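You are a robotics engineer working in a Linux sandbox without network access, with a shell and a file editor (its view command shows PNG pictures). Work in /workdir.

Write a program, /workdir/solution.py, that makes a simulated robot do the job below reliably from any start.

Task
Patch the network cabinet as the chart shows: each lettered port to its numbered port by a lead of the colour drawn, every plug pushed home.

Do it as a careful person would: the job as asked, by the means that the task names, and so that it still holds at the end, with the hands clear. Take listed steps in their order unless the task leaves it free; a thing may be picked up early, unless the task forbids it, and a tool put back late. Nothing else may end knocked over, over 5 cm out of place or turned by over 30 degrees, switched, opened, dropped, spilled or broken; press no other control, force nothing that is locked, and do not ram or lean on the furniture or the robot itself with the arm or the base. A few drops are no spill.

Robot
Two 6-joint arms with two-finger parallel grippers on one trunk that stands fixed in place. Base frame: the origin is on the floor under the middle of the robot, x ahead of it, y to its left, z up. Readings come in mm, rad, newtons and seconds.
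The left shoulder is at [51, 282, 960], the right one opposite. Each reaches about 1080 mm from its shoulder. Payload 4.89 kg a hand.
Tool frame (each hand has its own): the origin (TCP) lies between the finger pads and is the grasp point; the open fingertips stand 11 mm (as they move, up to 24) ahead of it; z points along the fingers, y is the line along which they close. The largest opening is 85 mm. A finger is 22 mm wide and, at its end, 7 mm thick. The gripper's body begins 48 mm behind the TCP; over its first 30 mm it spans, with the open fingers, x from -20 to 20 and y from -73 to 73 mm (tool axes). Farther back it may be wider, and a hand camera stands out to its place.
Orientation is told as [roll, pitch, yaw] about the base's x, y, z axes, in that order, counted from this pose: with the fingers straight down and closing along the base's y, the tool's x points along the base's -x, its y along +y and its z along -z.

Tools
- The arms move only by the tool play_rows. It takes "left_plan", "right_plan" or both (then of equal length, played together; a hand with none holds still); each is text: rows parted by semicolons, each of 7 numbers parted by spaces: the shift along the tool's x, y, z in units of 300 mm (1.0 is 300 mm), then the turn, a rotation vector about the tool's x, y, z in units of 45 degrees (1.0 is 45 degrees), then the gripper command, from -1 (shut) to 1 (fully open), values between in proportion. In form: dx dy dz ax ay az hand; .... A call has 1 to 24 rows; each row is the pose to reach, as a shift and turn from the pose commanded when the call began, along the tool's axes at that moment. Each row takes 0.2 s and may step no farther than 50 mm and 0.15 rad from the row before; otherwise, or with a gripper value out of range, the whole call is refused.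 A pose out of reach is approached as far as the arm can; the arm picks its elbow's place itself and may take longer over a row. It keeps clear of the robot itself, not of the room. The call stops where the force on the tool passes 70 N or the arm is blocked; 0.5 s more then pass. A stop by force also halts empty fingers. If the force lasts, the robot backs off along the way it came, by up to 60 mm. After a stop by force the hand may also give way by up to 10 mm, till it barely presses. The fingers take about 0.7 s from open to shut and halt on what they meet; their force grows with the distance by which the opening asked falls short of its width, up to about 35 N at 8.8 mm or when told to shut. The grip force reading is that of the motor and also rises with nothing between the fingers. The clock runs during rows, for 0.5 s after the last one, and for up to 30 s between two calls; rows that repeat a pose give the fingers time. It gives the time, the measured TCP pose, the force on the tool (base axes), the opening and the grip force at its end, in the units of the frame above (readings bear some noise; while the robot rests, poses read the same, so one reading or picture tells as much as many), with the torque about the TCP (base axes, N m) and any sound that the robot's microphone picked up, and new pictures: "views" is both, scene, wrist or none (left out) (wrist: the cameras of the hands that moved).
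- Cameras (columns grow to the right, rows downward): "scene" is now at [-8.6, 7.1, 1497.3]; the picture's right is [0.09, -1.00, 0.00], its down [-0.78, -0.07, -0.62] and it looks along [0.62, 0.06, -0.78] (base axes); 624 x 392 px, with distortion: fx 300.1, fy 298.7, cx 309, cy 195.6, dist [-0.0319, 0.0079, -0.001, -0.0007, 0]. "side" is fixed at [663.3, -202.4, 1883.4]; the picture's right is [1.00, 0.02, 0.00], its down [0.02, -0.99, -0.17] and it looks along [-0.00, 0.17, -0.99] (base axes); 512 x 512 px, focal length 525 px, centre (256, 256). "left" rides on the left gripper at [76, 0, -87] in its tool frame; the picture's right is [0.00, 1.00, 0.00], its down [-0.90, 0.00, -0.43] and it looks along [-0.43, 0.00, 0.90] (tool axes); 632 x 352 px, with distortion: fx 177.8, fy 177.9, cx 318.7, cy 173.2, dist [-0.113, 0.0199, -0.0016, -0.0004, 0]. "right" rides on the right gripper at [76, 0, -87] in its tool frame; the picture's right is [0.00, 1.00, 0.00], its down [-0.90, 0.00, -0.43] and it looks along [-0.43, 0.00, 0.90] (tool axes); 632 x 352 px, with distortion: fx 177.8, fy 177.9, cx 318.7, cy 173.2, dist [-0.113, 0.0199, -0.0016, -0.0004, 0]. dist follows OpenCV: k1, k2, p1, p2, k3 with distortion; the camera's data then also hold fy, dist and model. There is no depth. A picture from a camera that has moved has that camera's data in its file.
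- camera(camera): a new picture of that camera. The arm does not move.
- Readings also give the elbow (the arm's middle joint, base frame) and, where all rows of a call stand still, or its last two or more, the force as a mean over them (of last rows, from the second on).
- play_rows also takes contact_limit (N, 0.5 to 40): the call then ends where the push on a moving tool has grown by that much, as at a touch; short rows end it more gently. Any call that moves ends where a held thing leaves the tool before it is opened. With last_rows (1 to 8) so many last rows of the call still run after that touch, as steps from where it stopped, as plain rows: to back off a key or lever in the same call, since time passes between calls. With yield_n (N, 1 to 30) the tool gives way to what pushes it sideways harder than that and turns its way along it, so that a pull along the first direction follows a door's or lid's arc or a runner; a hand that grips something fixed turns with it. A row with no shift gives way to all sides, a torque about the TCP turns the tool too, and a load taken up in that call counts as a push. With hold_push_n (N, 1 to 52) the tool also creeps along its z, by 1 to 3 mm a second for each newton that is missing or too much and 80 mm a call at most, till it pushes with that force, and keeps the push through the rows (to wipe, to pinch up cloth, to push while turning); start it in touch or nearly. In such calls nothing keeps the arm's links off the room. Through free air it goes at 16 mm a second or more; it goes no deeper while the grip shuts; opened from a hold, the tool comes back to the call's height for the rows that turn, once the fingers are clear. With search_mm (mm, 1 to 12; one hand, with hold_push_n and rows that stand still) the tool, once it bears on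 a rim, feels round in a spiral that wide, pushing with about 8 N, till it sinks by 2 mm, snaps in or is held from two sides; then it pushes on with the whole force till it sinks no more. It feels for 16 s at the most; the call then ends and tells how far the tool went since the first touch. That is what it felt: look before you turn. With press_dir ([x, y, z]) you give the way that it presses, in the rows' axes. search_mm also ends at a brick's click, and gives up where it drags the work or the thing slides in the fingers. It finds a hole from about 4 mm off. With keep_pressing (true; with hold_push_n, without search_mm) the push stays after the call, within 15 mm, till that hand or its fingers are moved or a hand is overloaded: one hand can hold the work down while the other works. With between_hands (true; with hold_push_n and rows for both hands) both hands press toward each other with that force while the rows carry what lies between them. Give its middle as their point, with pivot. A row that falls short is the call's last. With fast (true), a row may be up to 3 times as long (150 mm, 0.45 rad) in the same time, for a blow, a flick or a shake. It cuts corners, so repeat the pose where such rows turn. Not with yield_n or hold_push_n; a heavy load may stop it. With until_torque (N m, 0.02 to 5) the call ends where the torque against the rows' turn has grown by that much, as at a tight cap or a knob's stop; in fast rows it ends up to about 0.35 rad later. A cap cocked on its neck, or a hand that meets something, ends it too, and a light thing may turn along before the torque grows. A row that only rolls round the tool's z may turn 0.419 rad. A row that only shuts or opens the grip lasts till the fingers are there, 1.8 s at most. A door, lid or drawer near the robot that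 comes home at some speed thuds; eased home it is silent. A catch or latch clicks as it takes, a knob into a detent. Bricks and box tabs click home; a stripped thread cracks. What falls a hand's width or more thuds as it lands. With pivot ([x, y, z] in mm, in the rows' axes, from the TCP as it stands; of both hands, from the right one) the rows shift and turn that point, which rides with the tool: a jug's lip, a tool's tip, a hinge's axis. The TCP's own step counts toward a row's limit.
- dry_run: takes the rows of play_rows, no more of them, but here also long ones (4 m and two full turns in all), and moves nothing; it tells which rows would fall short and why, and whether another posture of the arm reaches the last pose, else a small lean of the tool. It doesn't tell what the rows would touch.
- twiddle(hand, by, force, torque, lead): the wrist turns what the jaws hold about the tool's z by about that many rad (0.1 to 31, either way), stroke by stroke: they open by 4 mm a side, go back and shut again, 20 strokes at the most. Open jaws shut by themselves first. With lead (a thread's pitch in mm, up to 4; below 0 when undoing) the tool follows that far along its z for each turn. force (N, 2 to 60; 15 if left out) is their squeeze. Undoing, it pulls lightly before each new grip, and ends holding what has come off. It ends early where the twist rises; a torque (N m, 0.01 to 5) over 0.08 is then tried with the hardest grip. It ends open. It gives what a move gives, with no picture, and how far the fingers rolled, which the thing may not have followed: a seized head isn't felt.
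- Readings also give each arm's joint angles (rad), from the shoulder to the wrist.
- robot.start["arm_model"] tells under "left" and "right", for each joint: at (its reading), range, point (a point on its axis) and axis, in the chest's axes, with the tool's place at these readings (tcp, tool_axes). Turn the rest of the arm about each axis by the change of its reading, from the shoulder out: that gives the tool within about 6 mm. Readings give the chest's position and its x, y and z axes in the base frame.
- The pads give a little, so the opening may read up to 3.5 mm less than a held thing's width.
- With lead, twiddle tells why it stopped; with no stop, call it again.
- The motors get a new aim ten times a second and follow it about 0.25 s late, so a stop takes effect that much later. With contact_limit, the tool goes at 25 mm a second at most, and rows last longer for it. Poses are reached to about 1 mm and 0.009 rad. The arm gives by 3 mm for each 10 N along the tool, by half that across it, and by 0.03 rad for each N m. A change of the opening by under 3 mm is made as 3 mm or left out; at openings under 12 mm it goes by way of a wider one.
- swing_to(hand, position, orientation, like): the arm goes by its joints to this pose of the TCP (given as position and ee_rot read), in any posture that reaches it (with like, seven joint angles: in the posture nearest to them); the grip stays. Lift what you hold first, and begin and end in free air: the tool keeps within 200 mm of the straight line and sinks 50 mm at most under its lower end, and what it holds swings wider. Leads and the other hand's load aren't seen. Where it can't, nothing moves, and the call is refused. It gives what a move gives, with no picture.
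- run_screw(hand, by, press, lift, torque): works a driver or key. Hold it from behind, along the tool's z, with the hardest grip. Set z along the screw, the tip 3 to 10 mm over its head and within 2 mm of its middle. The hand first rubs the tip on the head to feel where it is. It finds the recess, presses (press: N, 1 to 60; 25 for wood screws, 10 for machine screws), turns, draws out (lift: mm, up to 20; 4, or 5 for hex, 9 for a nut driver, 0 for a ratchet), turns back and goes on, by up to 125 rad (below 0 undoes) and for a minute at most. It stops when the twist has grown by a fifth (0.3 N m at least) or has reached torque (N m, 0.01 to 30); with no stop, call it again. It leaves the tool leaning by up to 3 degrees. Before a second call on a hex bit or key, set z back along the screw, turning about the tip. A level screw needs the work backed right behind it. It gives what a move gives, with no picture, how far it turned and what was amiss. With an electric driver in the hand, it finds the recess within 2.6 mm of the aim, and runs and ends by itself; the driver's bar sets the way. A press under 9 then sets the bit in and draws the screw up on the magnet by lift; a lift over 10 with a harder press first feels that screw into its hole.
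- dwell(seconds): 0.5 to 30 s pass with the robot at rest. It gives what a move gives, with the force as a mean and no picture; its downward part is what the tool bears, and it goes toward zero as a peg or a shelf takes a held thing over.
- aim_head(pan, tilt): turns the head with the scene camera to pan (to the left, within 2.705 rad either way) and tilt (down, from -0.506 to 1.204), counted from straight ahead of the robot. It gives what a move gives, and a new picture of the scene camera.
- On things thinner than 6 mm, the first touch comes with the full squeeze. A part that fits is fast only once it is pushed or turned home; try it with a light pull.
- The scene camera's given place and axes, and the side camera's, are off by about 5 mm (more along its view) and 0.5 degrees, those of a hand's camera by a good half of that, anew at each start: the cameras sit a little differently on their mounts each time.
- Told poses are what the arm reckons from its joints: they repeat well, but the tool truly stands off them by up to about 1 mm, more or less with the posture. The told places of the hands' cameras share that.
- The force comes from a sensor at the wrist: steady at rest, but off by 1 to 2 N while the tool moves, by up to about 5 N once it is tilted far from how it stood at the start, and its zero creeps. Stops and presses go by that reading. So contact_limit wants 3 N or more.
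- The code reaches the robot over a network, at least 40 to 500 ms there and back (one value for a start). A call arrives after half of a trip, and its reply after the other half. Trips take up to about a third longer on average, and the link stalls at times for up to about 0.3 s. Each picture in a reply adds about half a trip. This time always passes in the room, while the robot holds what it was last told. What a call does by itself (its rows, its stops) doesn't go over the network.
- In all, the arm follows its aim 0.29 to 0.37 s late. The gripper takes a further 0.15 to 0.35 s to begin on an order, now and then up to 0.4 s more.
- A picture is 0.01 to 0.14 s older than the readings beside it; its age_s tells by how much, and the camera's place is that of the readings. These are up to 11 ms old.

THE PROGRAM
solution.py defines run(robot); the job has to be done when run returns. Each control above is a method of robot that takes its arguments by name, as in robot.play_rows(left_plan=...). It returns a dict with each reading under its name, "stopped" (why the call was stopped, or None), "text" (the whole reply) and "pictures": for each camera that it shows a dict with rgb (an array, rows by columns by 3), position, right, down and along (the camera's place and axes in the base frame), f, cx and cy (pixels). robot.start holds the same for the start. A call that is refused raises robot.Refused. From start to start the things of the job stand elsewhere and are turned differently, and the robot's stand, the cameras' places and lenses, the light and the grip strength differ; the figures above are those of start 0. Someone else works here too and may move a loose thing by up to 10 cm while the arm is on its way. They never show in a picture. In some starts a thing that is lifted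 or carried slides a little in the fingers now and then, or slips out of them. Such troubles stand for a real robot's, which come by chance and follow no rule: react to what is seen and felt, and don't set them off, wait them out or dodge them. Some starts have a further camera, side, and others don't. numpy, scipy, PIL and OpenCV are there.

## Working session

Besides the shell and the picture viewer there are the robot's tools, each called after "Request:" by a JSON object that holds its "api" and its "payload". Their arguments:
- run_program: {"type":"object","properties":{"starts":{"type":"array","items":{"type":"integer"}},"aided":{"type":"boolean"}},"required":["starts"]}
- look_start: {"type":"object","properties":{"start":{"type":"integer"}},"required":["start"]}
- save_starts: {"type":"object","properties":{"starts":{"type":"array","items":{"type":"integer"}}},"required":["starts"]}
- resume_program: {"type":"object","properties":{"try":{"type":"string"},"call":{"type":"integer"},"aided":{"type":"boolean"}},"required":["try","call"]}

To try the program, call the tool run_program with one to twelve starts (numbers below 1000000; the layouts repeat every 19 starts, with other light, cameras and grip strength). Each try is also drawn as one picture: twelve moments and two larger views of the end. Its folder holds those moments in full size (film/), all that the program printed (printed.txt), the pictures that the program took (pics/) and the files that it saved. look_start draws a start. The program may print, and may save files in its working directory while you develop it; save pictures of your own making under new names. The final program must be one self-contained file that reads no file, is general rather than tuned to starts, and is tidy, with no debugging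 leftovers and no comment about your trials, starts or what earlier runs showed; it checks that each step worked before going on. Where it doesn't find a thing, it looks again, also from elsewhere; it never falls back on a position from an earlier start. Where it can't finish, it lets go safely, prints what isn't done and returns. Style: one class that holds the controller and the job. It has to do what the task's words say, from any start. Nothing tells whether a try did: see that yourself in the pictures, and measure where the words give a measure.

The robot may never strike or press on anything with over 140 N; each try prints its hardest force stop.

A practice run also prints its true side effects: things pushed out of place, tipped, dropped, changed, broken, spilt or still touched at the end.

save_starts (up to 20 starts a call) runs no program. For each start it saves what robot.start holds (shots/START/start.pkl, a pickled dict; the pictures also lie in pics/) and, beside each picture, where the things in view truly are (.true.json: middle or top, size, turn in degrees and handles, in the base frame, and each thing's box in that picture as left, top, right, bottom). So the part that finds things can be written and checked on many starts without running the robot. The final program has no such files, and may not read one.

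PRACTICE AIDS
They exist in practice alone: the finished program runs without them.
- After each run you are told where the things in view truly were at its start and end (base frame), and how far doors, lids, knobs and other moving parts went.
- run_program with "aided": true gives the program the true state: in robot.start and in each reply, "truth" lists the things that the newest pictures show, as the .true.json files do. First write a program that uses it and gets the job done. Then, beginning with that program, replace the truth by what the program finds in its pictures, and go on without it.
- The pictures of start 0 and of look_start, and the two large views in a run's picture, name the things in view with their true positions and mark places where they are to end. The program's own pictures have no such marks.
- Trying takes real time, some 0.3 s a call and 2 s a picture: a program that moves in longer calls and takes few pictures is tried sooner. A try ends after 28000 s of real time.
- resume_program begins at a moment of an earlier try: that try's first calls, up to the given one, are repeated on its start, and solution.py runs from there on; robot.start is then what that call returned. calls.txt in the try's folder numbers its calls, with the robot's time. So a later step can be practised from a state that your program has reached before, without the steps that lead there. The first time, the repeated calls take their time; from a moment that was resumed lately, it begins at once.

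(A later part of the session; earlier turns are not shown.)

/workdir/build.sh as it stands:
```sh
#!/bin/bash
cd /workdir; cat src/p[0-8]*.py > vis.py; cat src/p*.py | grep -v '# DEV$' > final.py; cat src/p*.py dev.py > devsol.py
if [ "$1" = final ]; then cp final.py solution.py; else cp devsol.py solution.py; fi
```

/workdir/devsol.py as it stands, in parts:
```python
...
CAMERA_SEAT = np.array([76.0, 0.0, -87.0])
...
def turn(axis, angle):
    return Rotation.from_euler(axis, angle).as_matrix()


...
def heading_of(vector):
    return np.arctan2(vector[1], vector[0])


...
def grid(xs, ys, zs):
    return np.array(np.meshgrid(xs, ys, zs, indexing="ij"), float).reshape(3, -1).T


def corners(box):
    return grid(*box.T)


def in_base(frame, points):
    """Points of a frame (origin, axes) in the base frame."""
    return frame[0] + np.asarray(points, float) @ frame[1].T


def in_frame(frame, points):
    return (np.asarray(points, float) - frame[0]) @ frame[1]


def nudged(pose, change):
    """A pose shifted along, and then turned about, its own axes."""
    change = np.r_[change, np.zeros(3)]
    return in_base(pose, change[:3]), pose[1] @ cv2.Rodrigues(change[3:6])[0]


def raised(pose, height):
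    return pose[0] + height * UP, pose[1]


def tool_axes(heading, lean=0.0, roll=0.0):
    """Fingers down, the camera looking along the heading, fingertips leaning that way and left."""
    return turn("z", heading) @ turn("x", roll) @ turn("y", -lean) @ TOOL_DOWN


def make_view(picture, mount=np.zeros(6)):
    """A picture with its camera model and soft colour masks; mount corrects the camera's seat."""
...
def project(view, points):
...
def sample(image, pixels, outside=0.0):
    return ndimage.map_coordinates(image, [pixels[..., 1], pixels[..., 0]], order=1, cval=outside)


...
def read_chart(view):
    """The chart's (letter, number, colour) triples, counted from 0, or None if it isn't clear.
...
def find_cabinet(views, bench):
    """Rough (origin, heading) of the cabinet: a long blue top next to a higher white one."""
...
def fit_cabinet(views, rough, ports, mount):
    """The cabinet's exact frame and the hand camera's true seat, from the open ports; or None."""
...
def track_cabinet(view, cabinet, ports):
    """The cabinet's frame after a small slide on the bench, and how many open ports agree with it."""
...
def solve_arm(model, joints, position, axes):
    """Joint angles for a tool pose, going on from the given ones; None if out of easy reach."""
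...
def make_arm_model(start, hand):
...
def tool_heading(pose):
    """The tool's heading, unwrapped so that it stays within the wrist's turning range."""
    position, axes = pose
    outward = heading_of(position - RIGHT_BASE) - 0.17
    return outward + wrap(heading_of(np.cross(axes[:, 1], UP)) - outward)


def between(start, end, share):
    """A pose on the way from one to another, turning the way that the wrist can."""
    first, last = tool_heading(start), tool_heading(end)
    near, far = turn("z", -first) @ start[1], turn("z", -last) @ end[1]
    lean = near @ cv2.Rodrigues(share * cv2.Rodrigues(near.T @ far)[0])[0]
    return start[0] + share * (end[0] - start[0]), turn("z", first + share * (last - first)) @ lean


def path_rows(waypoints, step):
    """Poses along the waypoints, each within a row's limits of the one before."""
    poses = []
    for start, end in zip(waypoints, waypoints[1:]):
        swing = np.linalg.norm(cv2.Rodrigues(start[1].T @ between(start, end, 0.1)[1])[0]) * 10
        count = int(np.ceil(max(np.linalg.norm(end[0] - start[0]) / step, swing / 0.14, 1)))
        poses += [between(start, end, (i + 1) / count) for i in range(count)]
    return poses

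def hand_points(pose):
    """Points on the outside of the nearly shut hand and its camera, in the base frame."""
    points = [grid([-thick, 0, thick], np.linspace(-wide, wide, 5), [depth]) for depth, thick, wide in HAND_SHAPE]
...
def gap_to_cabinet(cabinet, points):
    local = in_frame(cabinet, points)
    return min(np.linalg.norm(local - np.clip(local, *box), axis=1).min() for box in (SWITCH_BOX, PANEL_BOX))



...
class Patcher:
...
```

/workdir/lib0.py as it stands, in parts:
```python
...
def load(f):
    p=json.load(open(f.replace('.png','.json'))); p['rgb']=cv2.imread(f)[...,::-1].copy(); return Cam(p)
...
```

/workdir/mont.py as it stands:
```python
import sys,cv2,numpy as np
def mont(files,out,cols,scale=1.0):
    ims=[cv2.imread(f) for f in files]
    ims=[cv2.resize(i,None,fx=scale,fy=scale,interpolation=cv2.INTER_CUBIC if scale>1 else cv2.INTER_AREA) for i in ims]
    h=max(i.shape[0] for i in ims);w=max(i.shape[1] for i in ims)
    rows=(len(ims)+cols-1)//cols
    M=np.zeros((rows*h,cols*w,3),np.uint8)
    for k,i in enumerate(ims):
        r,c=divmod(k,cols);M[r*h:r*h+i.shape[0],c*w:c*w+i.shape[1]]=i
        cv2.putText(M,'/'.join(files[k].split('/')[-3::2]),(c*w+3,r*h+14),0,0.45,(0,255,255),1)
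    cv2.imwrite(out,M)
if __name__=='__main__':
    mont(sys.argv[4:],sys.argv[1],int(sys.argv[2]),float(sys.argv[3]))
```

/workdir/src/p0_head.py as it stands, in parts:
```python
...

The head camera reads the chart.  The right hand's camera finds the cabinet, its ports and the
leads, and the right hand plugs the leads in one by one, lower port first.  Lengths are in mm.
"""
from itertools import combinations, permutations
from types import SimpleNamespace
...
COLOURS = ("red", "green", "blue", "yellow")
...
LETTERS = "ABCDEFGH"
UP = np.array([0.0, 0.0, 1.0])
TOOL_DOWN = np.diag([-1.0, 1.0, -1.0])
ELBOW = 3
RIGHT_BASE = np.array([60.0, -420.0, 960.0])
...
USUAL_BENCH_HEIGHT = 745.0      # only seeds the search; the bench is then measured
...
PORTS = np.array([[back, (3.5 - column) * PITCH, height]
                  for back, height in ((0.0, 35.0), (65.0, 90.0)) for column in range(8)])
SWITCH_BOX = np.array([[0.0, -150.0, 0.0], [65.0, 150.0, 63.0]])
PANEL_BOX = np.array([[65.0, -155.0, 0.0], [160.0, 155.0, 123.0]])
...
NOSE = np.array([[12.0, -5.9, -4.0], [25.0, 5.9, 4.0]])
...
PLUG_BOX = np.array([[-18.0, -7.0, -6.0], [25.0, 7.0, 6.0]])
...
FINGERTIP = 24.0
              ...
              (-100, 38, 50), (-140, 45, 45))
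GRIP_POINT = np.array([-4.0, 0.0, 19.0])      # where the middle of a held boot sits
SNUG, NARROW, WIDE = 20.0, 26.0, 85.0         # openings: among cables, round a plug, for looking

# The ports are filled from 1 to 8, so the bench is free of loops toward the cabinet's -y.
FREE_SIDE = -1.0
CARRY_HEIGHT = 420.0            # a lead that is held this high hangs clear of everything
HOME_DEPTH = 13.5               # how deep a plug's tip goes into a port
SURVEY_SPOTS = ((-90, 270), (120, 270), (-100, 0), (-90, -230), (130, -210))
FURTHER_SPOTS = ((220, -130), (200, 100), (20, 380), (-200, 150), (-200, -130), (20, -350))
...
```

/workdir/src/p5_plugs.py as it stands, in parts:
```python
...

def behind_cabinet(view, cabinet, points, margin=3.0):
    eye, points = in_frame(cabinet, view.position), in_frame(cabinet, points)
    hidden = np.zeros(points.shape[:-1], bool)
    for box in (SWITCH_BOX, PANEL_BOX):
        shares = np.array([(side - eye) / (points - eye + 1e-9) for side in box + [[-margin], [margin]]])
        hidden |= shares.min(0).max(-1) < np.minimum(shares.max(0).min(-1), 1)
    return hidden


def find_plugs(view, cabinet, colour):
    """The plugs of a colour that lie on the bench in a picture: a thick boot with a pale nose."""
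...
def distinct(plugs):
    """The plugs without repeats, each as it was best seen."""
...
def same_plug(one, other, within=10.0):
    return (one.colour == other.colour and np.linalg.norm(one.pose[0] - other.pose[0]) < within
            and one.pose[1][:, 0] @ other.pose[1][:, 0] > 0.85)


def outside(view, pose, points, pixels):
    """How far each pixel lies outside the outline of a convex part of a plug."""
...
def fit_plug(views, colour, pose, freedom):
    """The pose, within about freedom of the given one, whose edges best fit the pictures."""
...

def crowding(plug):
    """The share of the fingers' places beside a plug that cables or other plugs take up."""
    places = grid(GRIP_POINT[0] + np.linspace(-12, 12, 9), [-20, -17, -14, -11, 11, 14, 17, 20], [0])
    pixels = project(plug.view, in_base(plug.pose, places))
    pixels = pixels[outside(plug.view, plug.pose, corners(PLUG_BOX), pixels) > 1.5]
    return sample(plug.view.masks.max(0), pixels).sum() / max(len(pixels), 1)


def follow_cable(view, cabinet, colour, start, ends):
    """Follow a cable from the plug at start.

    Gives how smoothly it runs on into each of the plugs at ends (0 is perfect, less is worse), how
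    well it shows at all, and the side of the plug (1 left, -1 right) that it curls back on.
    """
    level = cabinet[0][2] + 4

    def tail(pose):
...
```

```bash
cd /workdir && ls runs/008_start22/pics | grep 'right.png' | tail -24 | tr '\n' ' '; echo; ls runs/008_start24/pics | grep 'right.png' | tail -24 | tr '\n' ' '; echo; ls runs/008_start33/pics | grep 'right.png' | tr '\n' ' '; grep -n 'camera' runs/008_start22/calls.txt | tail -22 | cut -d: -f2 | tr '\n' ';'; echo;  grep -n 'camera' runs/008_start33/calls.txt | cut -d: -f2 | sed 's/ s camera//' | tr '\n' ';'
```

```text
142_right.png 144_right.png 151_right.png 167_right.png 169_right.png 171_right.png 174_right.png 185_right.png 200_right.png 203_right.png 205_right.png 214_right.png 217_right.png 220_right.png 228_right.png 231_right.png 233_right.png 241_right.png 244_right.png 246_right.png 248_right.png 250_right.png 252_right.png 254_right.png 
173_right.png 175_right.png 177_right.png 189_right.png 203_right.png 205_right.png 208_right.png 215_right.png 229_right.png 231_right.png 234_right.png 241_right.png 243_right.png 245_right.png 253_right.png 255_right.png 257_right.png 265_right.png 267_right.png 269_right.png 276_right.png 278_right.png 281_right.png 288_right.png 
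000_right.png 006_right.png 009_right.png 011_right.png 013_right.png 016_right.png 018_right.png 021_right.png 023_right.png 025_right.png 028_right.png 031_right.png 033_right.png 045_right.png 063_right.png 066_right.png 068_right.png 076_right.png 092_right.png 094_right.png 097_right.png 105_right.png 108_right.png 110_right.png 118_right.png 121_right.png 123_right.png 133_right.png 135_right.png 138_right.png 149_right.png 164_right.png 166_right.png 168_right.png 175_right.png 190_right.png 192_right.png 195_right.png 206_right.png 208_right.png 210_right.png 228_right.png 230_right.png 232_right.png 234_right.png 237_right.png 239_right.png 246_right.png 249_right.png 251_right.png 254_right.png 127 257.0 s camera;142 273.3 s camera;144 275.4 s camera;146 279.9 s camera;148 284.1 s camera;157 328.6 s camera;171 343.4 s camera;174 350.4 s camera;176 354.6 s camera;184 368.7 s camera;187 375.7 s camera;189 379.9 s camera;197 394.6 s camera;199 400.6 s camera;201 404.8 s camera;209 419.2 s camera;211 423.9 s camera;213 428.1 s camera;215 432.7 s camera;217 437.1 s camera;219 441.5 s camera;221 445.8 s camera;
6 9.8;8 11.8;10 13.5;12 15.2;15 20.8;17 22.7;19 25.4;21 27.2;23 29.1;25 31.6;27 37.5;29 41.7;38 85.8;53 101.5;55 103.8;57 108.0;63 124.7;77 138.9;79 143.1;81 147.4;88 161.9;90 166.1;92 170.3;99 181.8;101 186.0;103 190.3;111 220.8;113 226.1;115 230.4;124 274.1;138 289.3;140 291.8;142 296.1;148 312.8;162 327.8;164 332.1;166 336.3;176 356.0;178 361.5;180 365.8;196 399.8;198 406.8;200 411.0;202 416.6;204 422.9;206 427.1;213 439.6;215 446.3;217 450.6;220 457.3;
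```

```bash
cd /workdir && A=runs/008_start22/pics; B=runs/008_start24/pics; C=runs/008_start33/pics; python3 mont.py /tmp/m.png 3 0.85 $A/185_right.png $A/200_right.png $A/205_right.png $B/229_right.png $B/231_right.png $B/234_right.png $C/092_right.png $C/097_right.png $C/123_right.png $C/133_right.png $C/190_right.png $C/195_right.png
```

```text
(no output)
```

View /tmp/m.png

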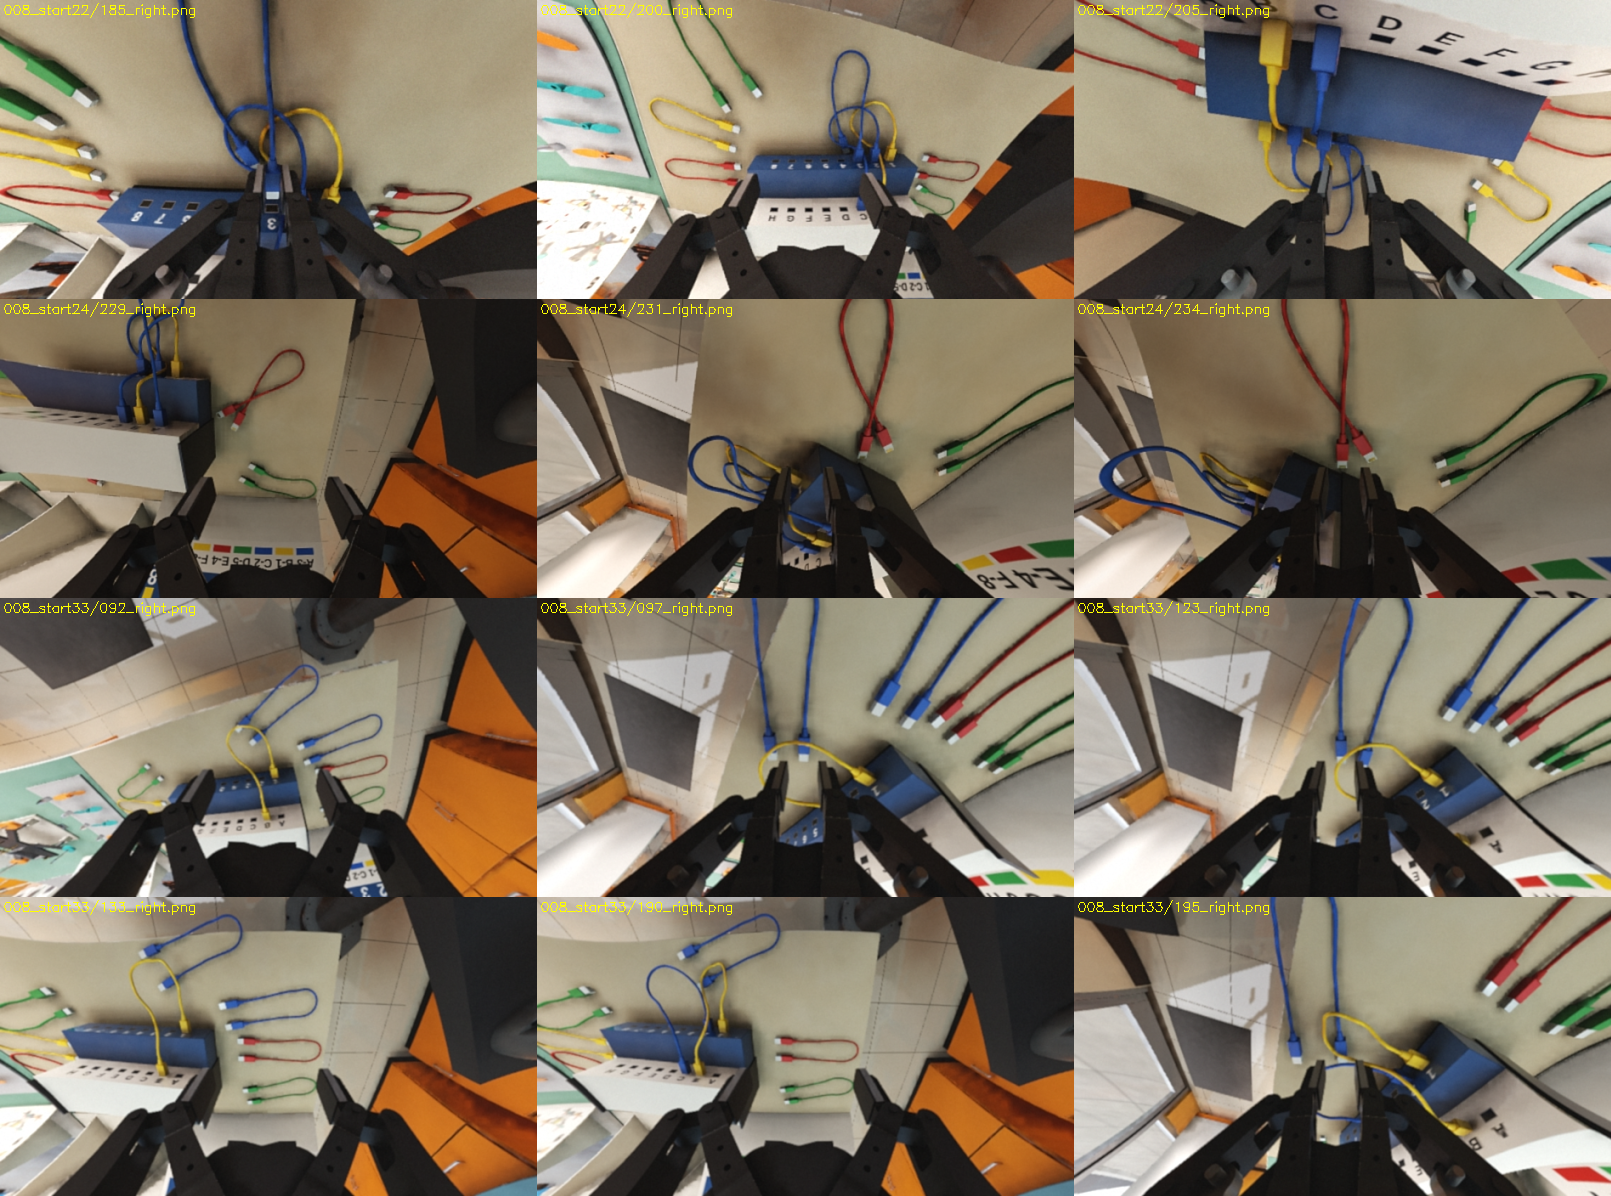

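```bash
cd /workdir && cat > t11.py <<'E'
from devsol import *; from dl import *
import devsol
devsol.log=lambda *a:None
s=20; d=f'runs/008_start{s}'
st=pickle.load(open(f'shots/{s%19}/start.pkl','rb')); j=Patcher(SimpleNamespace(start=st)); j.cabinet,j.mount=pickle.load(open(d+'/cab.pkl','rb'))
m=st['arm_model']['right']
for i in range(7): print(m['at'][i],m['range'][i],m['point'][i],m['axis'][i])
for f in sorted(glob.glob(d+'/pics/*right.png'))[5:]:
    p=pic(f); v=make_view(p); A=np.array([[0,1,0],[-0.9,0,-0.43],[-0.43,0,0.9]]); R=v.axes.T@A; u,_,vt=np.linalg.svd(R); R=u@vt; pos=v.position-R@CAMERA_SEAT
    print(f[-13:],pos.round(),round(tool_heading((pos,R)),2),R[:,2],solve_arm(j.arm,j.arm.at,pos,R))
E
python3 t11.py; cat runs/008_start20/calls.txt | tail -12; grep -v survey runs/008_start20/log.txt | cut -c1-150
```

```text
0.12305 [-2.96706, 2.96706] [60.0, -420.0, 0.0] [0.0, 0.0, 1.0]
-0.04677 [-1.65806, 1.95477] [43.1, -283.0, 0.0] [-0.1227, 0.9924, 0.0]
0.0 [0.0, 0.0] [43.1, -283.0, 0.0] [0.0, 0.0, 0.0]
1.65719 [0.03491, 2.86234] [39.4, -415.5, 424.5] [-0.1227, 0.9924, 0.0]
1.61007 [-1.15192, 4.76475] [428.2, -367.4, 409.0] [0.1227, -0.9924, 0.0]
1.57045 [-2.96706, 2.96706] [412.6, -241.4, 409.0] [-0.9924, -0.1227, 0.0003]
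0.12287 [-3.05433, 3.05433] [511.8, -229.1, 309.0] [-0.0003, 0.0003, -1.0]
015_right.png [434. -54. 955.] 0.77 [ 0. -0. -1.] [ 0.52  0.14  0.    1.92  2.06  1.57 -0.26]
017_right.png [399. 160. 953.] 1.04 [ 0. -0. -1.] [ 0.84  0.47  0.    1.47  1.94  1.58 -0.2 ]
020_right.png [708. -37. 954.] 0.53 [-0. -0. -1.] [ 0.35  0.66  0.    1.16  1.82  1.57 -0.18]
022_right.png [898. -18. 957.] 0.45 [ 0.17  0.08 -0.98] [ 0.3   1.12  0.    0.37  1.69  1.54 -0.15]
024_right.png [817. 171. 950.] 0.66 [ 0.31  0.24 -0.92] [ 0.51  1.07  0.    0.58  2.05  1.51 -0.14]
027_right.png [914.  24. 954.] 0.48 [ 0.26  0.14 -0.95] [ 0.33  1.19  0.    0.29  1.78  1.53 -0.15]
029_right.png [900.  14. 951.] 0.93 [ 0.13  0.17 -0.98] None
031_right.png [897.  15. 946.] 1.0 [ 0.12  0.17 -0.98] None
19 26.5 s play_rows
20 26.6 s camera
21 28.4 s play_rows
22 28.4 s camera
23 30.9 s play_rows
24 30.9 s camera
25 34.6 s play_rows
26 34.7 s camera
27 35.7 s play_rows
28 35.7 s camera
29 37.2 s play_rows
30 38.5 s play_rows
chart [340, 430, 1380] 0.6 True True
cabinet [666.34  45.4  742.63] 1.6991205999135326 [ 2.19 -0.94 -5.47  0.01  0.   -0.  ]
LOWER 0 yellow 14.9
  cand [ -23.02 -201.84] 0.8 side -1.0 direct True False crowd 0.0
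  cand [  19.59 -215.41] 0.86 side 1.0 direct True False crowd 0.0
  !! stop None off [56.17 41.85 98.55] [-0.2, 0.5, 0.5]
  !! stop None off [ 35.3  -35.19 119.17] [-0.3, 0.5, 0.0]
  fit [ -21.85 -202.98    6.54] [-0.02 -0.04  1.27] 0.17 crowd 0.0
  !! stop None off [ 27.58 -35.89 147.38] [0.2, 0.8, -0.7]
  !! stop None off [ 12.03 -22.19 105.43] [0.1, 0.7, 0.2]
```

```bash
cd /workdir && python3 - <<'E'
p='src/p0_head.py'; s=open(p).read()
s=s.replace("from itertools import combinations, permutations","from itertools import combinations, product")
s=s.replace("""# The ports are filled from 1 to 8, so the bench is free of loops toward the cabinet's -y.
FREE_SIDE = -1.0
""","")
s=s.replace("""GRIP_POINT = np.array([-4.0, 0.0, 19.0])      # where the middle of a held boot sits
""","""GRIP_PLACES = (-4.0, 6.0, 19.0, -20.0, -36.0, -60.0)    # along a plug; the first suits a port
""")
open(p,'w').write(s)

p='src/p5_plugs.py'; s=open(p).read()
s=s.replace('''def behind_cabinet(view, cabinet, points, margin=3.0):
    eye, points = in_frame(cabinet, view.position), in_frame(cabinet, points)
    hidden = np.zeros(points.shape[:-1], bool)
    for box in (SWITCH_BOX, PANEL_BOX):
        shares = np.array([(side - eye) / (points - eye + 1e-9) for side in box + [[-margin], [margin]]])''',
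'''def behind(view, cabinet, points, boxes=(SWITCH_BOX, PANEL_BOX)):
    """Which points are hidden by boxes of the cabinet's frame."""
    eye, points = in_frame(cabinet, view.position), in_frame(cabinet, points)
    hidden = np.zeros(points.shape[:-1], bool)
    for box in boxes:
        shares = np.array([(side - eye) / (points - eye + 1e-9) for side in box + [[-3], [3]]])''')
s=s.replace('behind_cabinet(','behind(')
i=s.index('def crowding'); j=s.index('def follow_cable')
s=s[:i]+'''def crowding(views, pose, along=GRIP_PLACES[0]):
    """The share of the fingers' places, so far along a plug, that cables or other plugs take up."""
    places = in_base(pose, grid(along + np.linspace(-12, 12, 13), [-17, -15, -13, -11, 11, 13, 15, 17], [1]))
    taken = np.ones(len(places))
    for view in views:
        pixels = project(view, places)
        other = outside(view, pose, corners(PLUG_BOX), pixels) > 1.0
        taken = np.minimum(taken, sample(cv2.dilate(view.masks.max(0), np.ones((2, 2))), pixels) * other)
    return taken.mean()


'''+s[j:]
open(p,'w').write(s)

p='src/p6_arm.py'; s=open(p).read()
s=s.replace('''    return poses

def hand_points''','''    return poses


def hand_points''')
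s=s.rstrip()+'''


def drawn_in(pose, distance):
    """A pose moved level toward the right shoulder."""
    inward = (RIGHT_BASE - pose[0]) * [1, 1, 0]
    return pose[0] + distance * inward / np.linalg.norm(inward), pose[1]

'''
open(p,'w').write(s)
E
cat > src/p9_job.py <<'E'

# ---------------------------------------------------------------- the controller and the job

class Patcher:
    def __init__(self, robot):
        self.robot = robot
        self.reading = robot.start
        self.arm = make_arm_model(robot.start, "right")
        self.aim = {hand: self.pose(hand) for hand in ("left", "right")}
        self.opening = {"left": WIDE, "right": WIDE}
        self.mount = np.zeros(6)
        self.cabinet = None
        self.held = None        # the held plug's frame in the tool's
        self.loose = []         # the plugs that were last seen on the bench
        self.tried = []         # the places where the fingers have closed
        self.filled = {}        # port: colour of the plug that is home in it

    # ------------------------------------------------------------ moving and sensing

    def pose(self, hand="right"):
        angles = self.reading[hand + "_ee_rot"]
        return np.array(self.reading[hand + "_position"], float), turn("xyz", angles) @ TOOL_DOWN

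    def force(self):
        return np.array(self.reading["right_force"], float) @ self.cabinet[1]

    def snapped(self):
        return "snap" in str(self.reading.get("heard"))

    def play(self, poses, hand="right", pressing=False, **options):
        """Play one call's rows and keep track of the commanded pose; False if they weren't finished."""
        position, axes = self.aim[hand]
        rows = [[*(p - position) @ axes / 300, *Rotation.from_matrix(axes.T @ a).as_rotvec() / (np.pi / 4),
                 self.opening[hand] / 42.5 - 1] for p, a in poses]
        plan = ";".join(" ".join(f"{value:.5f}" for value in row) for row in rows)
        self.reading = self.robot.play_rows(**{hand + "_plan": plan}, **options)
        measured, asked = self.pose(hand), poses[-1]
        if "left the tool" in str(self.reading["stopped"]):
            self.held = None
        if self.reading.get("heard") and not self.snapped(): log('  heard', self.reading["heard"])  # DEV
        if self.reading["stopped"] or np.linalg.norm(measured[0] - asked[0]) > 20 or angle_between(measured, asked) > 0.2:
            log('  !! stop', str(self.reading["stopped"] or self.reading["text"][:250])[:250 if not self.reading["stopped"] else 70], 'at', self.cabinet and in_frame(self.cabinet, measured[0]), 'off', measured[0] - asked[0])  # DEV
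            self.aim[hand] = measured
            return False
        self.aim[hand] = asked if pressing else between(asked, measured, 0.4)
        return True

    def move(self, *waypoints, step=48.0, hand="right", **options):
        poses = path_rows([self.aim[hand], *waypoints], step)
        while poses:
            poses = path_rows([self.aim[hand], poses[0]], min(1.5 * step, 48.0)) + poses[1:]
            if not self.play(poses[:24], hand, **options):
                return False
            poses = poses[24:]
        return True

    def set_opening(self, width):
        self.opening["right"] = width
        self.play([self.aim["right"]])

    def look(self):
        _v = self.robot.camera(camera="right"); log('  pic', picname(), in_frame(self.cabinet, self.pose()[0]).round()); return make_view(_v["pictures"]["right"], self.mount)  # DEV
        return make_view(self.robot.camera(camera="right")["pictures"]["right"], self.mount)

    def reaches(self, *poses, bend=0.2):
        """Whether the arm reaches all the poses with its elbow still bent so far."""
        solutions = (solve_arm(self.arm, self.arm.at, *pose) for pose in poses)
        return all(joints is not None and joints[ELBOW] >= bend for joints in solutions)

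    def height(self, pose):
        return pose[0][2] - self.cabinet[0][2]

    def lifted(self, pose, height):
        return raised(pose, max(height - self.height(pose), 0))

    def route(self, start, end):
        """Waypoints from one pose to another, drawn toward the shoulder as far as reach demands."""
        for distance in range(0, 300, 30):
            inner = [drawn_in(start, distance), drawn_in(end, distance)]
            if self.reaches(*path_rows(inner, 100), inner[0], bend=0.35):
                break
        return inner

    def travel(self, target):
        """Go to a pose, by way of a height that is clear of the cabinet and its loops."""
        over = [self.lifted(pose, 200) for pose in (self.aim["right"], target)]
        way = [self.lifted(self.aim["right"], 130), *self.route(*over), self.lifted(target, 130), target]
        return self.move(*way)

    def look_at(self, spot, heading=None, distance=300.0):
        """A picture of a spot of the bench, in the cabinet's frame, from as steeply as the arm allows."""
        point = in_base(self.cabinet, [*spot[:2], 0])
        for lean in np.arange(0, 0.9, 0.1):
            axes = tool_axes(heading_of(point - RIGHT_BASE) if heading is None else heading, lean)
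            pose = self.lifted((point - axes @ (CAMERA_SEAT + distance * np.array([-0.14, 0, 1])), axes), 170)
            if self.reaches(pose, bend=0.5):
                break
        self.opening["right"] = WIDE
        self.travel(self.route(pose, pose)[0])
        return self.look()

    # ------------------------------------------------------------ the chart and the cabinet

    def learn_chart(self):
        """Park the left arm out of the way, and read the chart till two pictures agree."""
        readings = [read_chart(make_view(self.robot.start["pictures"]["scene"]))]
        position, axes = self.pose("left")
        self.move((np.r_[position[:2], 1250], axes), hand="left")
        for park in ([340, 430, 1380], [420, 420, 1350], [280, 520, 1380]):
            self.move((np.array(park, float), axes), hand="left")
            for pan, tilt in ((0.6, 0.75), (0.8, 0.65), (0.45, 0.6), (0.2, 0.8), (-0.4, 0.7)):
                chart = read_chart(make_view(self.robot.aim_head(pan=pan, tilt=tilt)["pictures"]["scene"]))
                log('chart', picname('scene'), park, pan, chart is not None, readings[0] is not None)  # DEV
                if chart and chart in readings:
                    return chart
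                readings.append(chart)
        return next(filter(None, readings), None)

    def facing(self):
        return heading_of(self.cabinet[1][:, 0])

    def open_ports(self):
        return [port for port in range(len(PORTS)) if port not in self.filled]

    def measure_cabinet(self):
        """Refine the cabinet's rough frame from four pictures of its open ports."""
        along, height = np.mean(PORTS[self.open_ports(), 1]), 60 if self.filled else 0
        views = []
        self.opening["right"] = WIDE
        for camera, skew, lean in (([-150, 0, 190], 0, 0.1), ([-170, -70, 135], 0.5, 0.55),
                                   ([-170, 0, 125], 0, 0.6), ([-170, 70, 135], -0.5, 0.55)):
            axes = tool_axes(self.facing() + skew, lean)
            pose = in_base(self.cabinet, np.add(camera, [0, along, height])) - axes @ CAMERA_SEAT, axes
            self.move(pose) if views else self.travel(pose)
            views.append(self.look())
        fit = fit_cabinet(views, self.cabinet, self.open_ports(), self.mount)
        if fit:
            self.cabinet, self.mount = fit
            log('cabinet', self.cabinet[0], self.facing(), self.mount); dump('cab.pkl', fit)  # DEV
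        return bool(fit)

    def locate_cabinet(self, views):
        """Find the cabinet in the given pictures, else in new ones from the head, and measure it."""
        bench = self.cabinet[0][2] if self.cabinet else USUAL_BENCH_HEIGHT
        for pan, tilt in ((0.1, 0.85), (0.4, 0.8), (-0.3, 0.8), (0.0, 0.6), (0.0, 1.0)):
            rough = views and find_cabinet(views, bench)
            if rough:
                self.cabinet = rough[0], turn("z", rough[1])
                if self.measure_cabinet():
                    return True
                self.withdraw()
            views = [make_view(self.robot.aim_head(pan=pan, tilt=tilt)["pictures"]["scene"])]
        return False

    def follow_cabinet(self, view):
        """Bring the cabinet's frame up to date; False if its open ports aren't where they should be."""
        ports = self.open_ports()
        frame, agreeing = track_cabinet(view, self.cabinet, ports)
        slide = np.abs(in_frame(self.cabinet, in_base(frame, PORTS[ports])) - PORTS[ports]).max(0)
        log('  track', agreeing, 'of', len(ports), in_frame(self.cabinet, frame[0]), round(heading_of(self.cabinet[1].T @ frame[1][:, 0]), 3))  # DEV
        if agreeing >= max(0.3 * len(ports), 1) and (slide[0] > 2.5 or slide[1] > 1.2):
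            self.cabinet = frame
        return agreeing >= 0.3 * len(ports) - 1

    def withdraw(self):
        """Take the right hand up and out of the head's view of the bench."""
        self.opening["right"] = WIDE
        self.travel((np.array([480.0, -380.0, self.cabinet[0][2] + 400]), tool_axes(0.3)))

    # ------------------------------------------------------------ finding plugs

    def local(self, plug):
        return in_frame(self.cabinet, plug.pose[0])

    def seated_plug(self, port):
        return in_base(self.cabinet, PORTS[port] + [HOME_DEPTH - NOSE[1, 0], 0, 0]), self.cabinet[1]

    def plugs_in(self, view, colour):
        """The loose plugs of a colour in a picture, leaving out those that are home in a port."""
        seated = [PORTS[port] + [[-34, -6, -5], [0, 6, 5]] for port in self.filled if self.filled[port] == colour]
        return [plug for plug in find_plugs(view, self.cabinet, colour)
                if not behind(view, self.cabinet, plug.pose[0], seated)]

    def survey(self, spots):
        """Note the loose plugs; only what lies at the same place in two pictures counts."""
        views = [self.look_at(spot) for spot in spots]
        seen = [plug for view in views for colour in range(len(COLOURS)) for plug in self.plugs_in(view, colour)]
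        self.loose = distinct([plug for plug in seen
                               if any(other.view is not plug.view and same_plug(plug, other) for other in seen)])
        log('survey', np.bincount([p.colour for p in self.loose], minlength=4), sorted((p.colour, *self.local(p)[:2].round().astype(int).tolist()) for p in self.loose))  # DEV

    def remoteness(self, plug, link):
        """How far a plug lies from where the link's loop will stand."""
        return np.linalg.norm(self.local(plug) - [-70, PORTS[link.lower, 1] + 50 * link.side, 0])

    def plan(self, chart):
        """Order the links so that the filled ports form one growing block whose loops cover no loose lead.

        A link's side is the one of its lower port on which the bench is still free of loops.
        """
        def ordered(steps):
            numbers = [steps.count(1)]
            for side in steps:
                numbers.append(min(numbers) - 1 if side > 0 else max(numbers) + 1)
            return [SimpleNamespace(lower=number, upper=8 + letter, colour=colour, side=side)
                    for wanted, side in zip(numbers, (-1, *steps))
                    for letter, number, colour in chart if number == wanted]

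        def clutter(links):
            waiting, total = self.loose, 0.0
            for link in links:
                used = sorted((plug for plug in waiting if plug.colour == link.colour),
                              key=lambda plug: self.remoteness(plug, link))[:2]
                waiting = [plug for plug in waiting if all(plug is not other for other in used)]
                for x, y, _ in map(self.local, waiting):
                    beside = (y - PORTS[link.lower, 1]) * link.side
                    total += (-190 < x < 0) * (5 * (-70 < beside < 90) + (90 <= beside < 170))
                total += 0.6 * (link.side > 0)
            return total

        return min(map(ordered, product((-1, 1), repeat=len(chart) - 1)), key=clutter)

    def tries_near(self, point, within):
        return sum(np.linalg.norm(point - place) < within for place in self.tried)

    def choose_plug(self, link):
        """The best plug to begin a link with, preferring the lead that lies most in the way."""
        def priority(plug):
            return self.remoteness(plug, link) / 200 + self.tries_near(plug.pose[0], 25)

        def cost(plug):
            pose, direct = self.grasp(plug)
            log('  cand', self.local(plug)[:2], round(plug.score, 2), 'side', plug.side, 'direct', pose is not None, direct, 'crowd', round(crowding([view], plug.pose), 2))  # DEV
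            return (priority(plug) + 8 * crowding([view], plug.pose) + 4 * (1 - plug.score)
                    + 20 * (pose is None) + 3 * (plug.side != link.side) + 2 * (not direct))

        surveys = [SURVEY_SPOTS, SURVEY_SPOTS + FURTHER_SPOTS]
        while True:
            known = [plug for plug in self.loose if plug.colour == link.colour]
            if not known:
                if not surveys:
                    return None
                self.survey(surveys.pop(0))
                continue
            place, axes = min(known, key=priority).pose
            view = self.look_at(in_frame(self.cabinet, place - 70 * axes[:, 0]))
            found = [plug for plug in self.plugs_in(view, link.colour) if np.linalg.norm(plug.pose[0] - place) < 140]
            self.loose = found + [plug for plug in self.loose
                                  if plug.colour != link.colour or np.linalg.norm(plug.pose[0] - place) > 135]
            for plug in found:
                plug.side = follow_cable(view, self.cabinet, link.colour, plug.pose, [])[2]
            if found:
                return min(found, key=cost)

    def mate_in(self, view, link):
        """The plug in a picture at the other end of the lead that runs to the link's lower port."""
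        landing = [-60, PORTS[link.lower, 1] + 120 * link.side, 0]
        plugs = [plug for plug in self.plugs_in(view, link.colour)
                 if np.linalg.norm(self.local(plug) - PORTS[link.lower]) < 380]
        arrivals = follow_cable(view, self.cabinet, link.colour, self.seated_plug(link.lower),
                                [plug.pose for plug in plugs])[0]
        costs = [min(-arrival, 30) + np.linalg.norm(self.local(plug) - landing) / 10 + 20 * (1 - plug.score)
                 + 40 * any(same_plug(plug, other) for other in self.loose) for plug, arrival in zip(plugs, arrivals)]
        log('  mates', [(self.local(p)[:2].round().tolist(), round(heading_of(self.cabinet[1].T @ p.pose[1][:, 0]), 2), round(p.score, 2), round(max(a, -99), 1), round(c)) for p, a, c in zip(plugs, arrivals, costs) if c < 80])  # DEV
        return plugs[np.argmin(costs)] if plugs and min(costs) < 48 else None

    def find_mate(self, link):
        for back, beside in ((-100, 80), (-100, 190), (-190, 120), (-60, -30), (0, 180), (-170, -60)):
            view = self.look_at((back, PORTS[link.lower, 1] + beside * link.side), self.facing(), 270.0)
            self.follow_cabinet(view)
            mate = self.mate_in(view, link)
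            if mate:
                return mate
        return None

    def mate_is_clear(self, view, link):
        """Whether the other plug of the held lead has come to lie on the free side, within reach."""
        for plug in self.plugs_in(view, link.colour):
            x, y, _ = self.local(plug)
            log('  landed', round(x), round((y - PORTS[link.lower, 1]) * link.side), round(heading_of(self.cabinet[1].T @ plug.pose[1][:, 0]), 2), round(plug.score, 2), round(crowding([view], plug.pose), 2))  # DEV
            if (x < -15 and 55 < (y - PORTS[link.lower, 1]) * link.side < 240 and crowding([view], plug.pose) < 0.1
                    and not any(same_plug(plug, other) for other in self.loose) and self.grasp(plug)[0]):
                return True
        return False

    # ------------------------------------------------------------ handling plugs

    def grasp(self, plug, along=GRIP_PLACES[0]):
        """The best tool pose to grip a plug in, or None, and whether it can go into a port so."""
        heading, pitch = heading_of(plug.pose[1][:, 0]), np.arcsin(plug.pose[1][2, 0])
        ways = grid([0, -0.2, 0.2], np.arange(-0.6, 0.8, 0.075), np.arange(-0.5, 0.51, 0.1))
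        relative = ways[:, 1] - pitch
        direct = (ways[:, 0] == 0) & (abs(ways[:, 2]) < 0.11) & (relative > -0.03) & (relative < 0.4)
        middle = in_base(plug.pose, [along, 0, 0])
        middle = middle + UP * max(self.cabinet[0][2] + 6 - middle[2], 0)
        for i in np.argsort(3 * abs(ways[:, 0]) + abs(relative - 0.15) + 2 * abs(ways[:, 2]) - direct):
            skew, lean, roll = ways[i]
            axes = tool_axes(heading + skew, lean, roll)
            sag = 11 * abs(np.sin(lean)) + 14 * abs(np.sin(roll))
            pose = middle - axes[:, 2] * (FINGERTIP + (sag - 5.3) / -axes[2, 2]), axes
            above = nudged(pose, [0, 0, -60])
            if (gap_to_cabinet(self.cabinet, np.vstack([hand_points(pose), hand_points(above)])) > 4
                    and self.reaches(pose, above)):
                return pose, bool(direct[i]) and along == GRIP_PLACES[0]
        return None, False

    def examine(self, plug):
        """Look at a plug from beside and from over it.  Gives it with its exact pose, and the pictures."""
        def exposure(pose):
            x, y, _ = in_frame(self.cabinet, pose[0])
            return x - 0.5 * abs(y) + 0.1 * self.height(pose)

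        pose, _ = self.grasp(plug)
        if pose is None:
            return None, []
        above = nudged(pose, [0, 0, -60])
        sides = [nudged(above, [0, side, back]) for side in (-80, 80) for back in (-25, -70)]
        sides = [side for side in sides if gap_to_cabinet(self.cabinet, hand_points(side)) > 15 and self.reaches(side)]
        self.opening["right"] = NARROW
        self.travel(min(sides, key=exposure, default=nudged(above, [0, 0, -40])))
        views = [self.look()]
        self.move(above, contact_limit=10)
        views.append(self.look())
        seen = [other for view in views for other in self.plugs_in(view, plug.colour) if same_plug(plug, other, 22)]
        if not seen:
            log('  not there')  # DEV
            return None, views
        close = min(seen, key=lambda other: np.linalg.norm(other.pose[0] - plug.pose[0]) - 300 * other.weight)
        close.pose, misfit = fit_plug(views, plug.colour, close.pose, [5, 5, 3, 0.3, 0.2, 0.3])
        log('  fit', self.local(close), Rotation.from_matrix(self.cabinet[1].T @ close.pose[1]).as_euler('xyz'), round(misfit, 2), 'crowd', np.array([crowding(views, close.pose, a) for a in GRIP_PLACES]))  # DEV
        if self.height(close.pose) < 8.5 and abs(close.pose[1][2, 0]) < 0.09:
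            close.pose = (np.r_[close.pose[0][:2], self.cabinet[0][2] + 6],
                          turn("z", heading_of(close.pose[1][:, 0])))
        return close, views

    def take(self, plug):
        """Grip a plug where the fingers have room.  True if it is held so that it can go into a port."""
        def cost(along):
            return (10 * crowding(views, close.pose, along) + 0.2 * GRIP_PLACES.index(along)
                    + (along != GRIP_PLACES[0]) + 1.5 * self.tries_near(in_base(close.pose, [along, 0, 0]), 4))

        close, views = self.examine(plug)
        ways = ((along, *self.grasp(close, along)) for along in sorted(GRIP_PLACES, key=cost)) if close else ()
        along, pose, direct = next((way for way in ways if way[1]), (0, None, False))
        if pose is None:
            self.tried.append(plug.pose[0])
            return False
        self.opening["right"] = SNUG if crowding(views, close.pose, along) > 0.02 else NARROW
        self.move(nudged(pose, [0, 0, -25]), step=20, contact_limit=10)
        self.move(pose, step=5, contact_limit=6)
        self.set_opening(0)
        tool, width = self.pose(), self.reading["right_gripper_width"]
        place, nose = in_frame(tool, close.pose[0]), close.pose[1][:, 0] @ tool[1]
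        self.held = place * [1, 0, 1], turn("y", -np.arctan2(nose[2], nose[0]))
        log('  grip', width, 'along', along, place, round(nose[2], 2), direct, self.force())  # DEV
        if not self.holding() or in_frame(tool, pose[0])[2] > 6:
            self.tried.append(in_base(close.pose, [along, 0, 0]))
            self.let_go()
        return self.holding() and direct and 13 < width < 15 and in_frame(tool, pose[0])[2] < 3

    def holding(self):
        return self.held is not None and self.reading["right_gripper_width"] > 1

    def let_go(self):
        """Open round the held plug and draw the fingers away from it."""
        self.held = None
        self.set_opening(24)
        self.move(nudged(self.aim["right"], [0, 0, -40]), step=15)

    def holding_at(self, place):
        """The tool pose that has the held plug's boot at a place of the cabinet's frame, facing it."""
        axes = self.cabinet[1] @ self.held[1].T
        return in_base(self.cabinet, place) - axes @ self.held[0], axes

    def port_pose(self, port, shift):
        """The tool pose that has the held plug's tip at a port's mouth, plus a shift."""
        return self.holding_at(PORTS[port] + shift - [NOSE[1, 0], 0, 0])

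    def tip_offset(self, port):
        tip = in_base(self.pose(), in_base(self.held, [NOSE[1, 0], 0, 0]))
        return in_frame(self.cabinet, tip) - PORTS[port]

    def carry(self, *places):
        """Take the held plug through places of the cabinet's frame; False if it catches or is lost."""
        return self.holding() and self.gently(*map(self.holding_at, places))

    def gently(self, *waypoints):
        return self.move(*waypoints, step=25, contact_limit=8) and self.holding()

    def bring_lead(self, along):
        """Lift the held lead clear, and lower it in front of the cabinet with its other plug behind."""
        for _ in range(4):
            start = self.aim["right"]
            top, end = self.route(self.lifted(start, CARRY_HEIGHT), self.holding_at([10, along, CARRY_HEIGHT]))
            if self.gently(self.lifted(start, 70), top):
                return (self.move(end, step=30) and self.holding()
                        and self.carry([10, along, 340], [-5, along, 290], [-55, along, 180], [-55, along, 60]))
            if not self.holding():
                break
            position, axes = self.aim["right"]
            outward = (position - in_base(self.cabinet, [80, 0, 0])) * [1, 1, 0]
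            self.move((position + 40 * outward / np.linalg.norm(outward), axes), step=15, contact_limit=15)
        return False

    def put_down(self):
        """Lower the held plug straight down till it rests on something, and let go."""
        if self.holding():
            self.move(raised(self.aim["right"], min(FINGERTIP + 4 - self.height(self.aim["right"]), 0)),
                      step=10, contact_limit=5)
        self.let_go()

    def slide_in_hand(self, view, colour):  # DEV
        tool = self.pose()  # DEV
        expected = in_base(tool, self.held[0]), tool[1] @ self.held[1]  # DEV
        found, misfit = fit_plug([view], colour, expected, [3, 1, 0.01, 0.001, 0.2, 0.001])  # DEV
        log('  inhand', in_frame(expected, found[0])[:2], 'tilt', round(found[1][:, 0] @ expected[1][:, 2], 3), round(misfit, 2))  # DEV

    def push(self, port, shift, rest):
        """Push the held plug on in small steps, giving way sideways.  True once it snaps home."""
        shift = np.array(shift, float)
        _l = []  # DEV
        for _ in range(30):
            self.move(self.port_pose(port, shift), step=3, pressing=True)
            if not self.holding():
                return self.snapped()
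            force, tip = self.force() - rest, self.tip_offset(port)
            _l.append(f'{tip[0]:.0f}:{-force[0]:.0f}')  # DEV
            on_rim = -force[0] > 10 and tip[0] < 3
            if self.snapped() or on_rim or -force[0] > 34 or tip[0] > HOME_DEPTH + 6:
                break
            shift += [np.interp(-force[0], [3, 12], [3.0, 1.5]), *np.clip(0.15 * force[1:], -0.5, 0.5)]
        log('  push', ' '.join(_l), tip, force, self.snapped())  # DEV
        return self.snapped()

    def plug_in(self, port):
        """Put the held plug, which is just in front of a port, home in it; else draw it back."""
        self.move(self.port_pose(port, [-6, 0, 0]), step=8, contact_limit=10)
        rest = self.force()
        if self.holding() and self.push(port, [-2, 0, 0], rest):
            return True
        if self.holding() and self.tip_offset(port)[0] < 4:
            self.move(self.port_pose(port, [-2, 0, 0]))
            self.play([self.aim["right"]] * 2, hold_push_n=10, search_mm=5, press_dir=self.held[1][:, 0].tolist())
            self.aim["right"] = self.pose()
            log('  search', self.holding() and self.tip_offset(port), self.reading.get("heard"))  # DEV
            if self.snapped() or (self.holding() and self.tip_offset(port)[0] > 3
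                                  and self.push(port, self.tip_offset(port), rest)):
                return True
        if self.holding():
            self.move(self.port_pose(port, self.tip_offset(port) * [0, 1, 1] - [25, 0, 0]), step=5)
        return False

    def seat(self, port, colour, view):
        """Plug the held plug in, and let go of it if it went home."""
        self.follow_cabinet(view)
        self.slide_in_hand(view, colour)  # DEV
        if not self.plug_in(port):
            return False
        self.filled[port] = colour
        if self.holding():
            self.move(self.port_pose(port, self.tip_offset(port)))
        self.let_go()
        return True

    # ------------------------------------------------------------ the job

    def start_lead(self, link, attempt):
        """One go at putting a lead's first plug into the lower port."""
        plug = self.choose_plug(link)
        ready = plug is not None and self.take(plug)
        if not self.holding():
            return
        port = PORTS[link.lower]
        wrong_side = plug.side != link.side
        along = port[1] + link.side * (180 if wrong_side else 75 + 15 * (attempt % 3))
        if self.bring_lead(along) and ready and not wrong_side:
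            if self.carry([-50, along, port[2]], port - [47, 0, 0]):
                view = self.look()
                if (attempt > 3 or self.mate_is_clear(view, link)) and self.seat(link.lower, link.colour, view):
                    return
            along += 25 * link.side
            if self.carry([-50, along, port[2]]):
                self.bring_lead(along)
        if self.holding():
            plug.pose = in_base(self.pose(), self.held[0]), self.pose()[1] @ self.held[1]
        self.put_down()

    def finish_lead(self, link):
        """One go at putting the other plug of the lead in the lower port into the upper port."""
        plug = self.find_mate(link)
        ready = plug is not None and self.take(plug)
        if not self.holding():
            return
        port = PORTS[link.upper]
        if (self.gently(self.lifted(self.aim["right"], 150)) and ready
                and self.carry(port + [-70, 0, 55], port - [47, 0, 0])
                and self.seat(link.upper, link.colour, self.look())):
            return
        if self.holding():
            self.gently(self.lifted(self.aim["right"], 160))
            self.carry([-65, PORTS[link.lower, 1] + 110 * link.side, 130])
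        self.put_down()

    def patch(self, link):
        for attempt in range(6):
            if link.lower not in self.filled:
                log('LOWER', link.lower, COLOURS[link.colour], link.side, self.reading["t"])  # DEV
                self.start_lead(link, attempt)
        for _ in range(6):
            if link.lower in self.filled and link.upper not in self.filled:
                log('UPPER', link.upper, self.reading["t"])  # DEV
                self.finish_lead(link)
        return link.upper in self.filled

    def work(self):
        chart = self.learn_chart()
        if not chart:
            print("Not done: the chart could not be read.")
            return
        pictures = self.robot.start["pictures"]
        if not self.locate_cabinet([make_view(pictures[name]) for name in ("scene", "right", "left")]):
            print("Not done: the cabinet could not be found.")
            return
        self.robot.aim_head(pan=0.0, tilt=0.85)  # DEV
        self.survey(SURVEY_SPOTS)
        log('plan', [(l.lower, l.side) for l in self.plan(chart)])  # DEV
        for link in self.plan(chart):
            if not self.patch(link):
                print(f"Not done: {LETTERS[link.upper - 8]} to {link.lower + 1} ({COLOURS[link.colour]}).")
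                break  # DEV
        self.look_at([-60, 0], self.facing(), 260)  # DEV
        self.withdraw()
        print(len(self.filled), self.reading["t"])  # DEV


def run(robot):
    Patcher(robot).work()
E
python3 - <<'E'
p='/workdir/src/p1_geom.py'; s=open(p).read()
s=s.replace('''def raised(pose''','''def angle_between(one, other):
    return np.linalg.norm(cv2.Rodrigues(one[1].T @ other[1])[0])


def raised(pose''')
open(p,'w').write(s)
p='/workdir/src/p6_arm.py'; s=open(p).read()
s=s.replace("np.linalg.norm(cv2.Rodrigues(start[1].T @ between(start, end, 0.1)[1])[0]) * 10","10 * angle_between(start, between(start, end, 0.1))")
open(p,'w').write(s)
E
cat > dev.py <<'E'
import pickle
np.set_printoptions(precision=2,suppress=True,linewidth=250,legacy='1.25')
_L=[]; _N={}
def log(*a):
    if not _L: _L.append(open('log.txt','w'))
    print(*a,file=_L[0],flush=True)
def dump(f,x): pickle.dump(x,open(f,'wb'))
def picname(c='right'):
    _N[c]=_N.get(c,0)+1; return f'#{_N[c]}'
E
cat > pm.py <<'E'
# pm.py cols scale run:n,n,n run:n ... -> /tmp/m.png (n = '#n' of the log, right camera)
import sys,glob; from mont import mont
fs=[]
for a in sys.argv[3:]:
    r,ns=a.split(':'); d=glob.glob('runs/'+r.replace('_','_start'))[0]; L=sorted(glob.glob(d+'/pics/*right.png'),key=lambda f:int(f.split('/')[-1].split('_')[0]))
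    fs+=[L[int(n)] for n in ns.split(',')]
mont(fs,'/tmp/m.png',int(sys.argv[1]),float(sys.argv[2]))
E
./build.sh; cat > t10.py <<'E'
from devsol import *; from dl import *
import devsol,time
devsol.log=lambda *a:None
R=pickle.load(open('fit.pkl','rb')); ALL=pickle.load(open('plugs.pkl','rb'))
chart=[(0,2,2),(1,0,3),(2,1,2),(3,4,1),(4,3,0),(5,7,3),(6,5,1),(7,6,0)]
for s in S:
    st=pickle.load(open(f'shots/{s%19}/start.pkl','rb')); j=Patcher(SimpleNamespace(start=st)); j.cabinet,j.mount=R[s]
    j.loose=[p for p in ALL[s] if j.local(p)[0]<300 and p.score>.5]; t=time.time()
    print(s,[l.lower for l in j.plan(chart)],round(time.time()-t,1),[(p.colour,*j.local(p)[:2].round().astype(int).tolist()) for p in j.loose if j.local(p)[0]<0 and abs(j.local(p)[1])<200])
E
python3 t10.py
```

```text
20 [1, 2, 0, 3, 4, 5, 6, 7] 0.1 [(1, -130, -161), (1, -90, -177), (2, -77, 137), (2, -150, 197), (2, -35, 152), (3, -143, -84), (3, -100, -80)]
21 [1, 2, 3, 4, 5, 6, 7, 0] 0.1 [(0, -45, 196), (1, -100, -171), (1, -60, -182), (2, -167, 69), (2, -123, 66), (2, -130, 184)]
22 [1, 0, 2, 3, 4, 5, 6, 7] 0.1 [(1, -157, -192), (2, -114, 135), (2, -69, 137), (3, -166, -113), (3, -123, -121), (3, -63, -198)]
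24 [1, 2, 3, 4, 5, 0, 6, 7] 0.1 [(2, -135, 88), (2, -91, 90)]
26 [1, 2, 0, 3, 4, 5, 6, 7] 0.1 [(2, -136, 144), (2, -179, 142), (3, -98, -131), (3, -62, -110), (3, -152, -192), (3, -194, -185)]
28 [1, 2, 3, 0, 4, 5, 6, 7] 0.1 [(2, -112, 138), (2, -68, 135), (2, -23, 197), (3, -168, -167), (3, -118, -175)]
29 [0, 1, 2, 3, 4, 5, 6, 7] 0.1 [(1, -144, -179), (1, -102, -190), (3, -188, -72), (3, -144, -71)]
30 [1, 2, 3, 4, 0, 5, 6, 7] 0.1 [(2, -100, 134), (2, -56, 137)]
31 [2, 1, 0, 3, 4, 5, 6, 7] 0.1 [(2, -174, 143), (2, -130, 147), (2, -78, 141), (2, -34, 127), (3, -150, -99), (3, -107, -109)]
32 [1, 2, 0, 3, 4, 5, 6, 7] 0.1 [(1, -59, -200), (2, -90, 109), (2, -50, 128), (3, -87, -127), (3, -49, -105)]
33 [1, 2, 0, 3, 4, 5, 6, 7] 0.1 [(2, -127, 63), (2, -90, 88), (2, -52, 191), (3, -100, -128), (3, -57, -130)]
34 [2, 3, 4, 5, 6, 7, 1, 0] 0.1 [(0, -58, 195), (1, -53, -90), (1, -84, -121), (2, -174, 60), (2, -132, 70), (2, -147, 200)]
```

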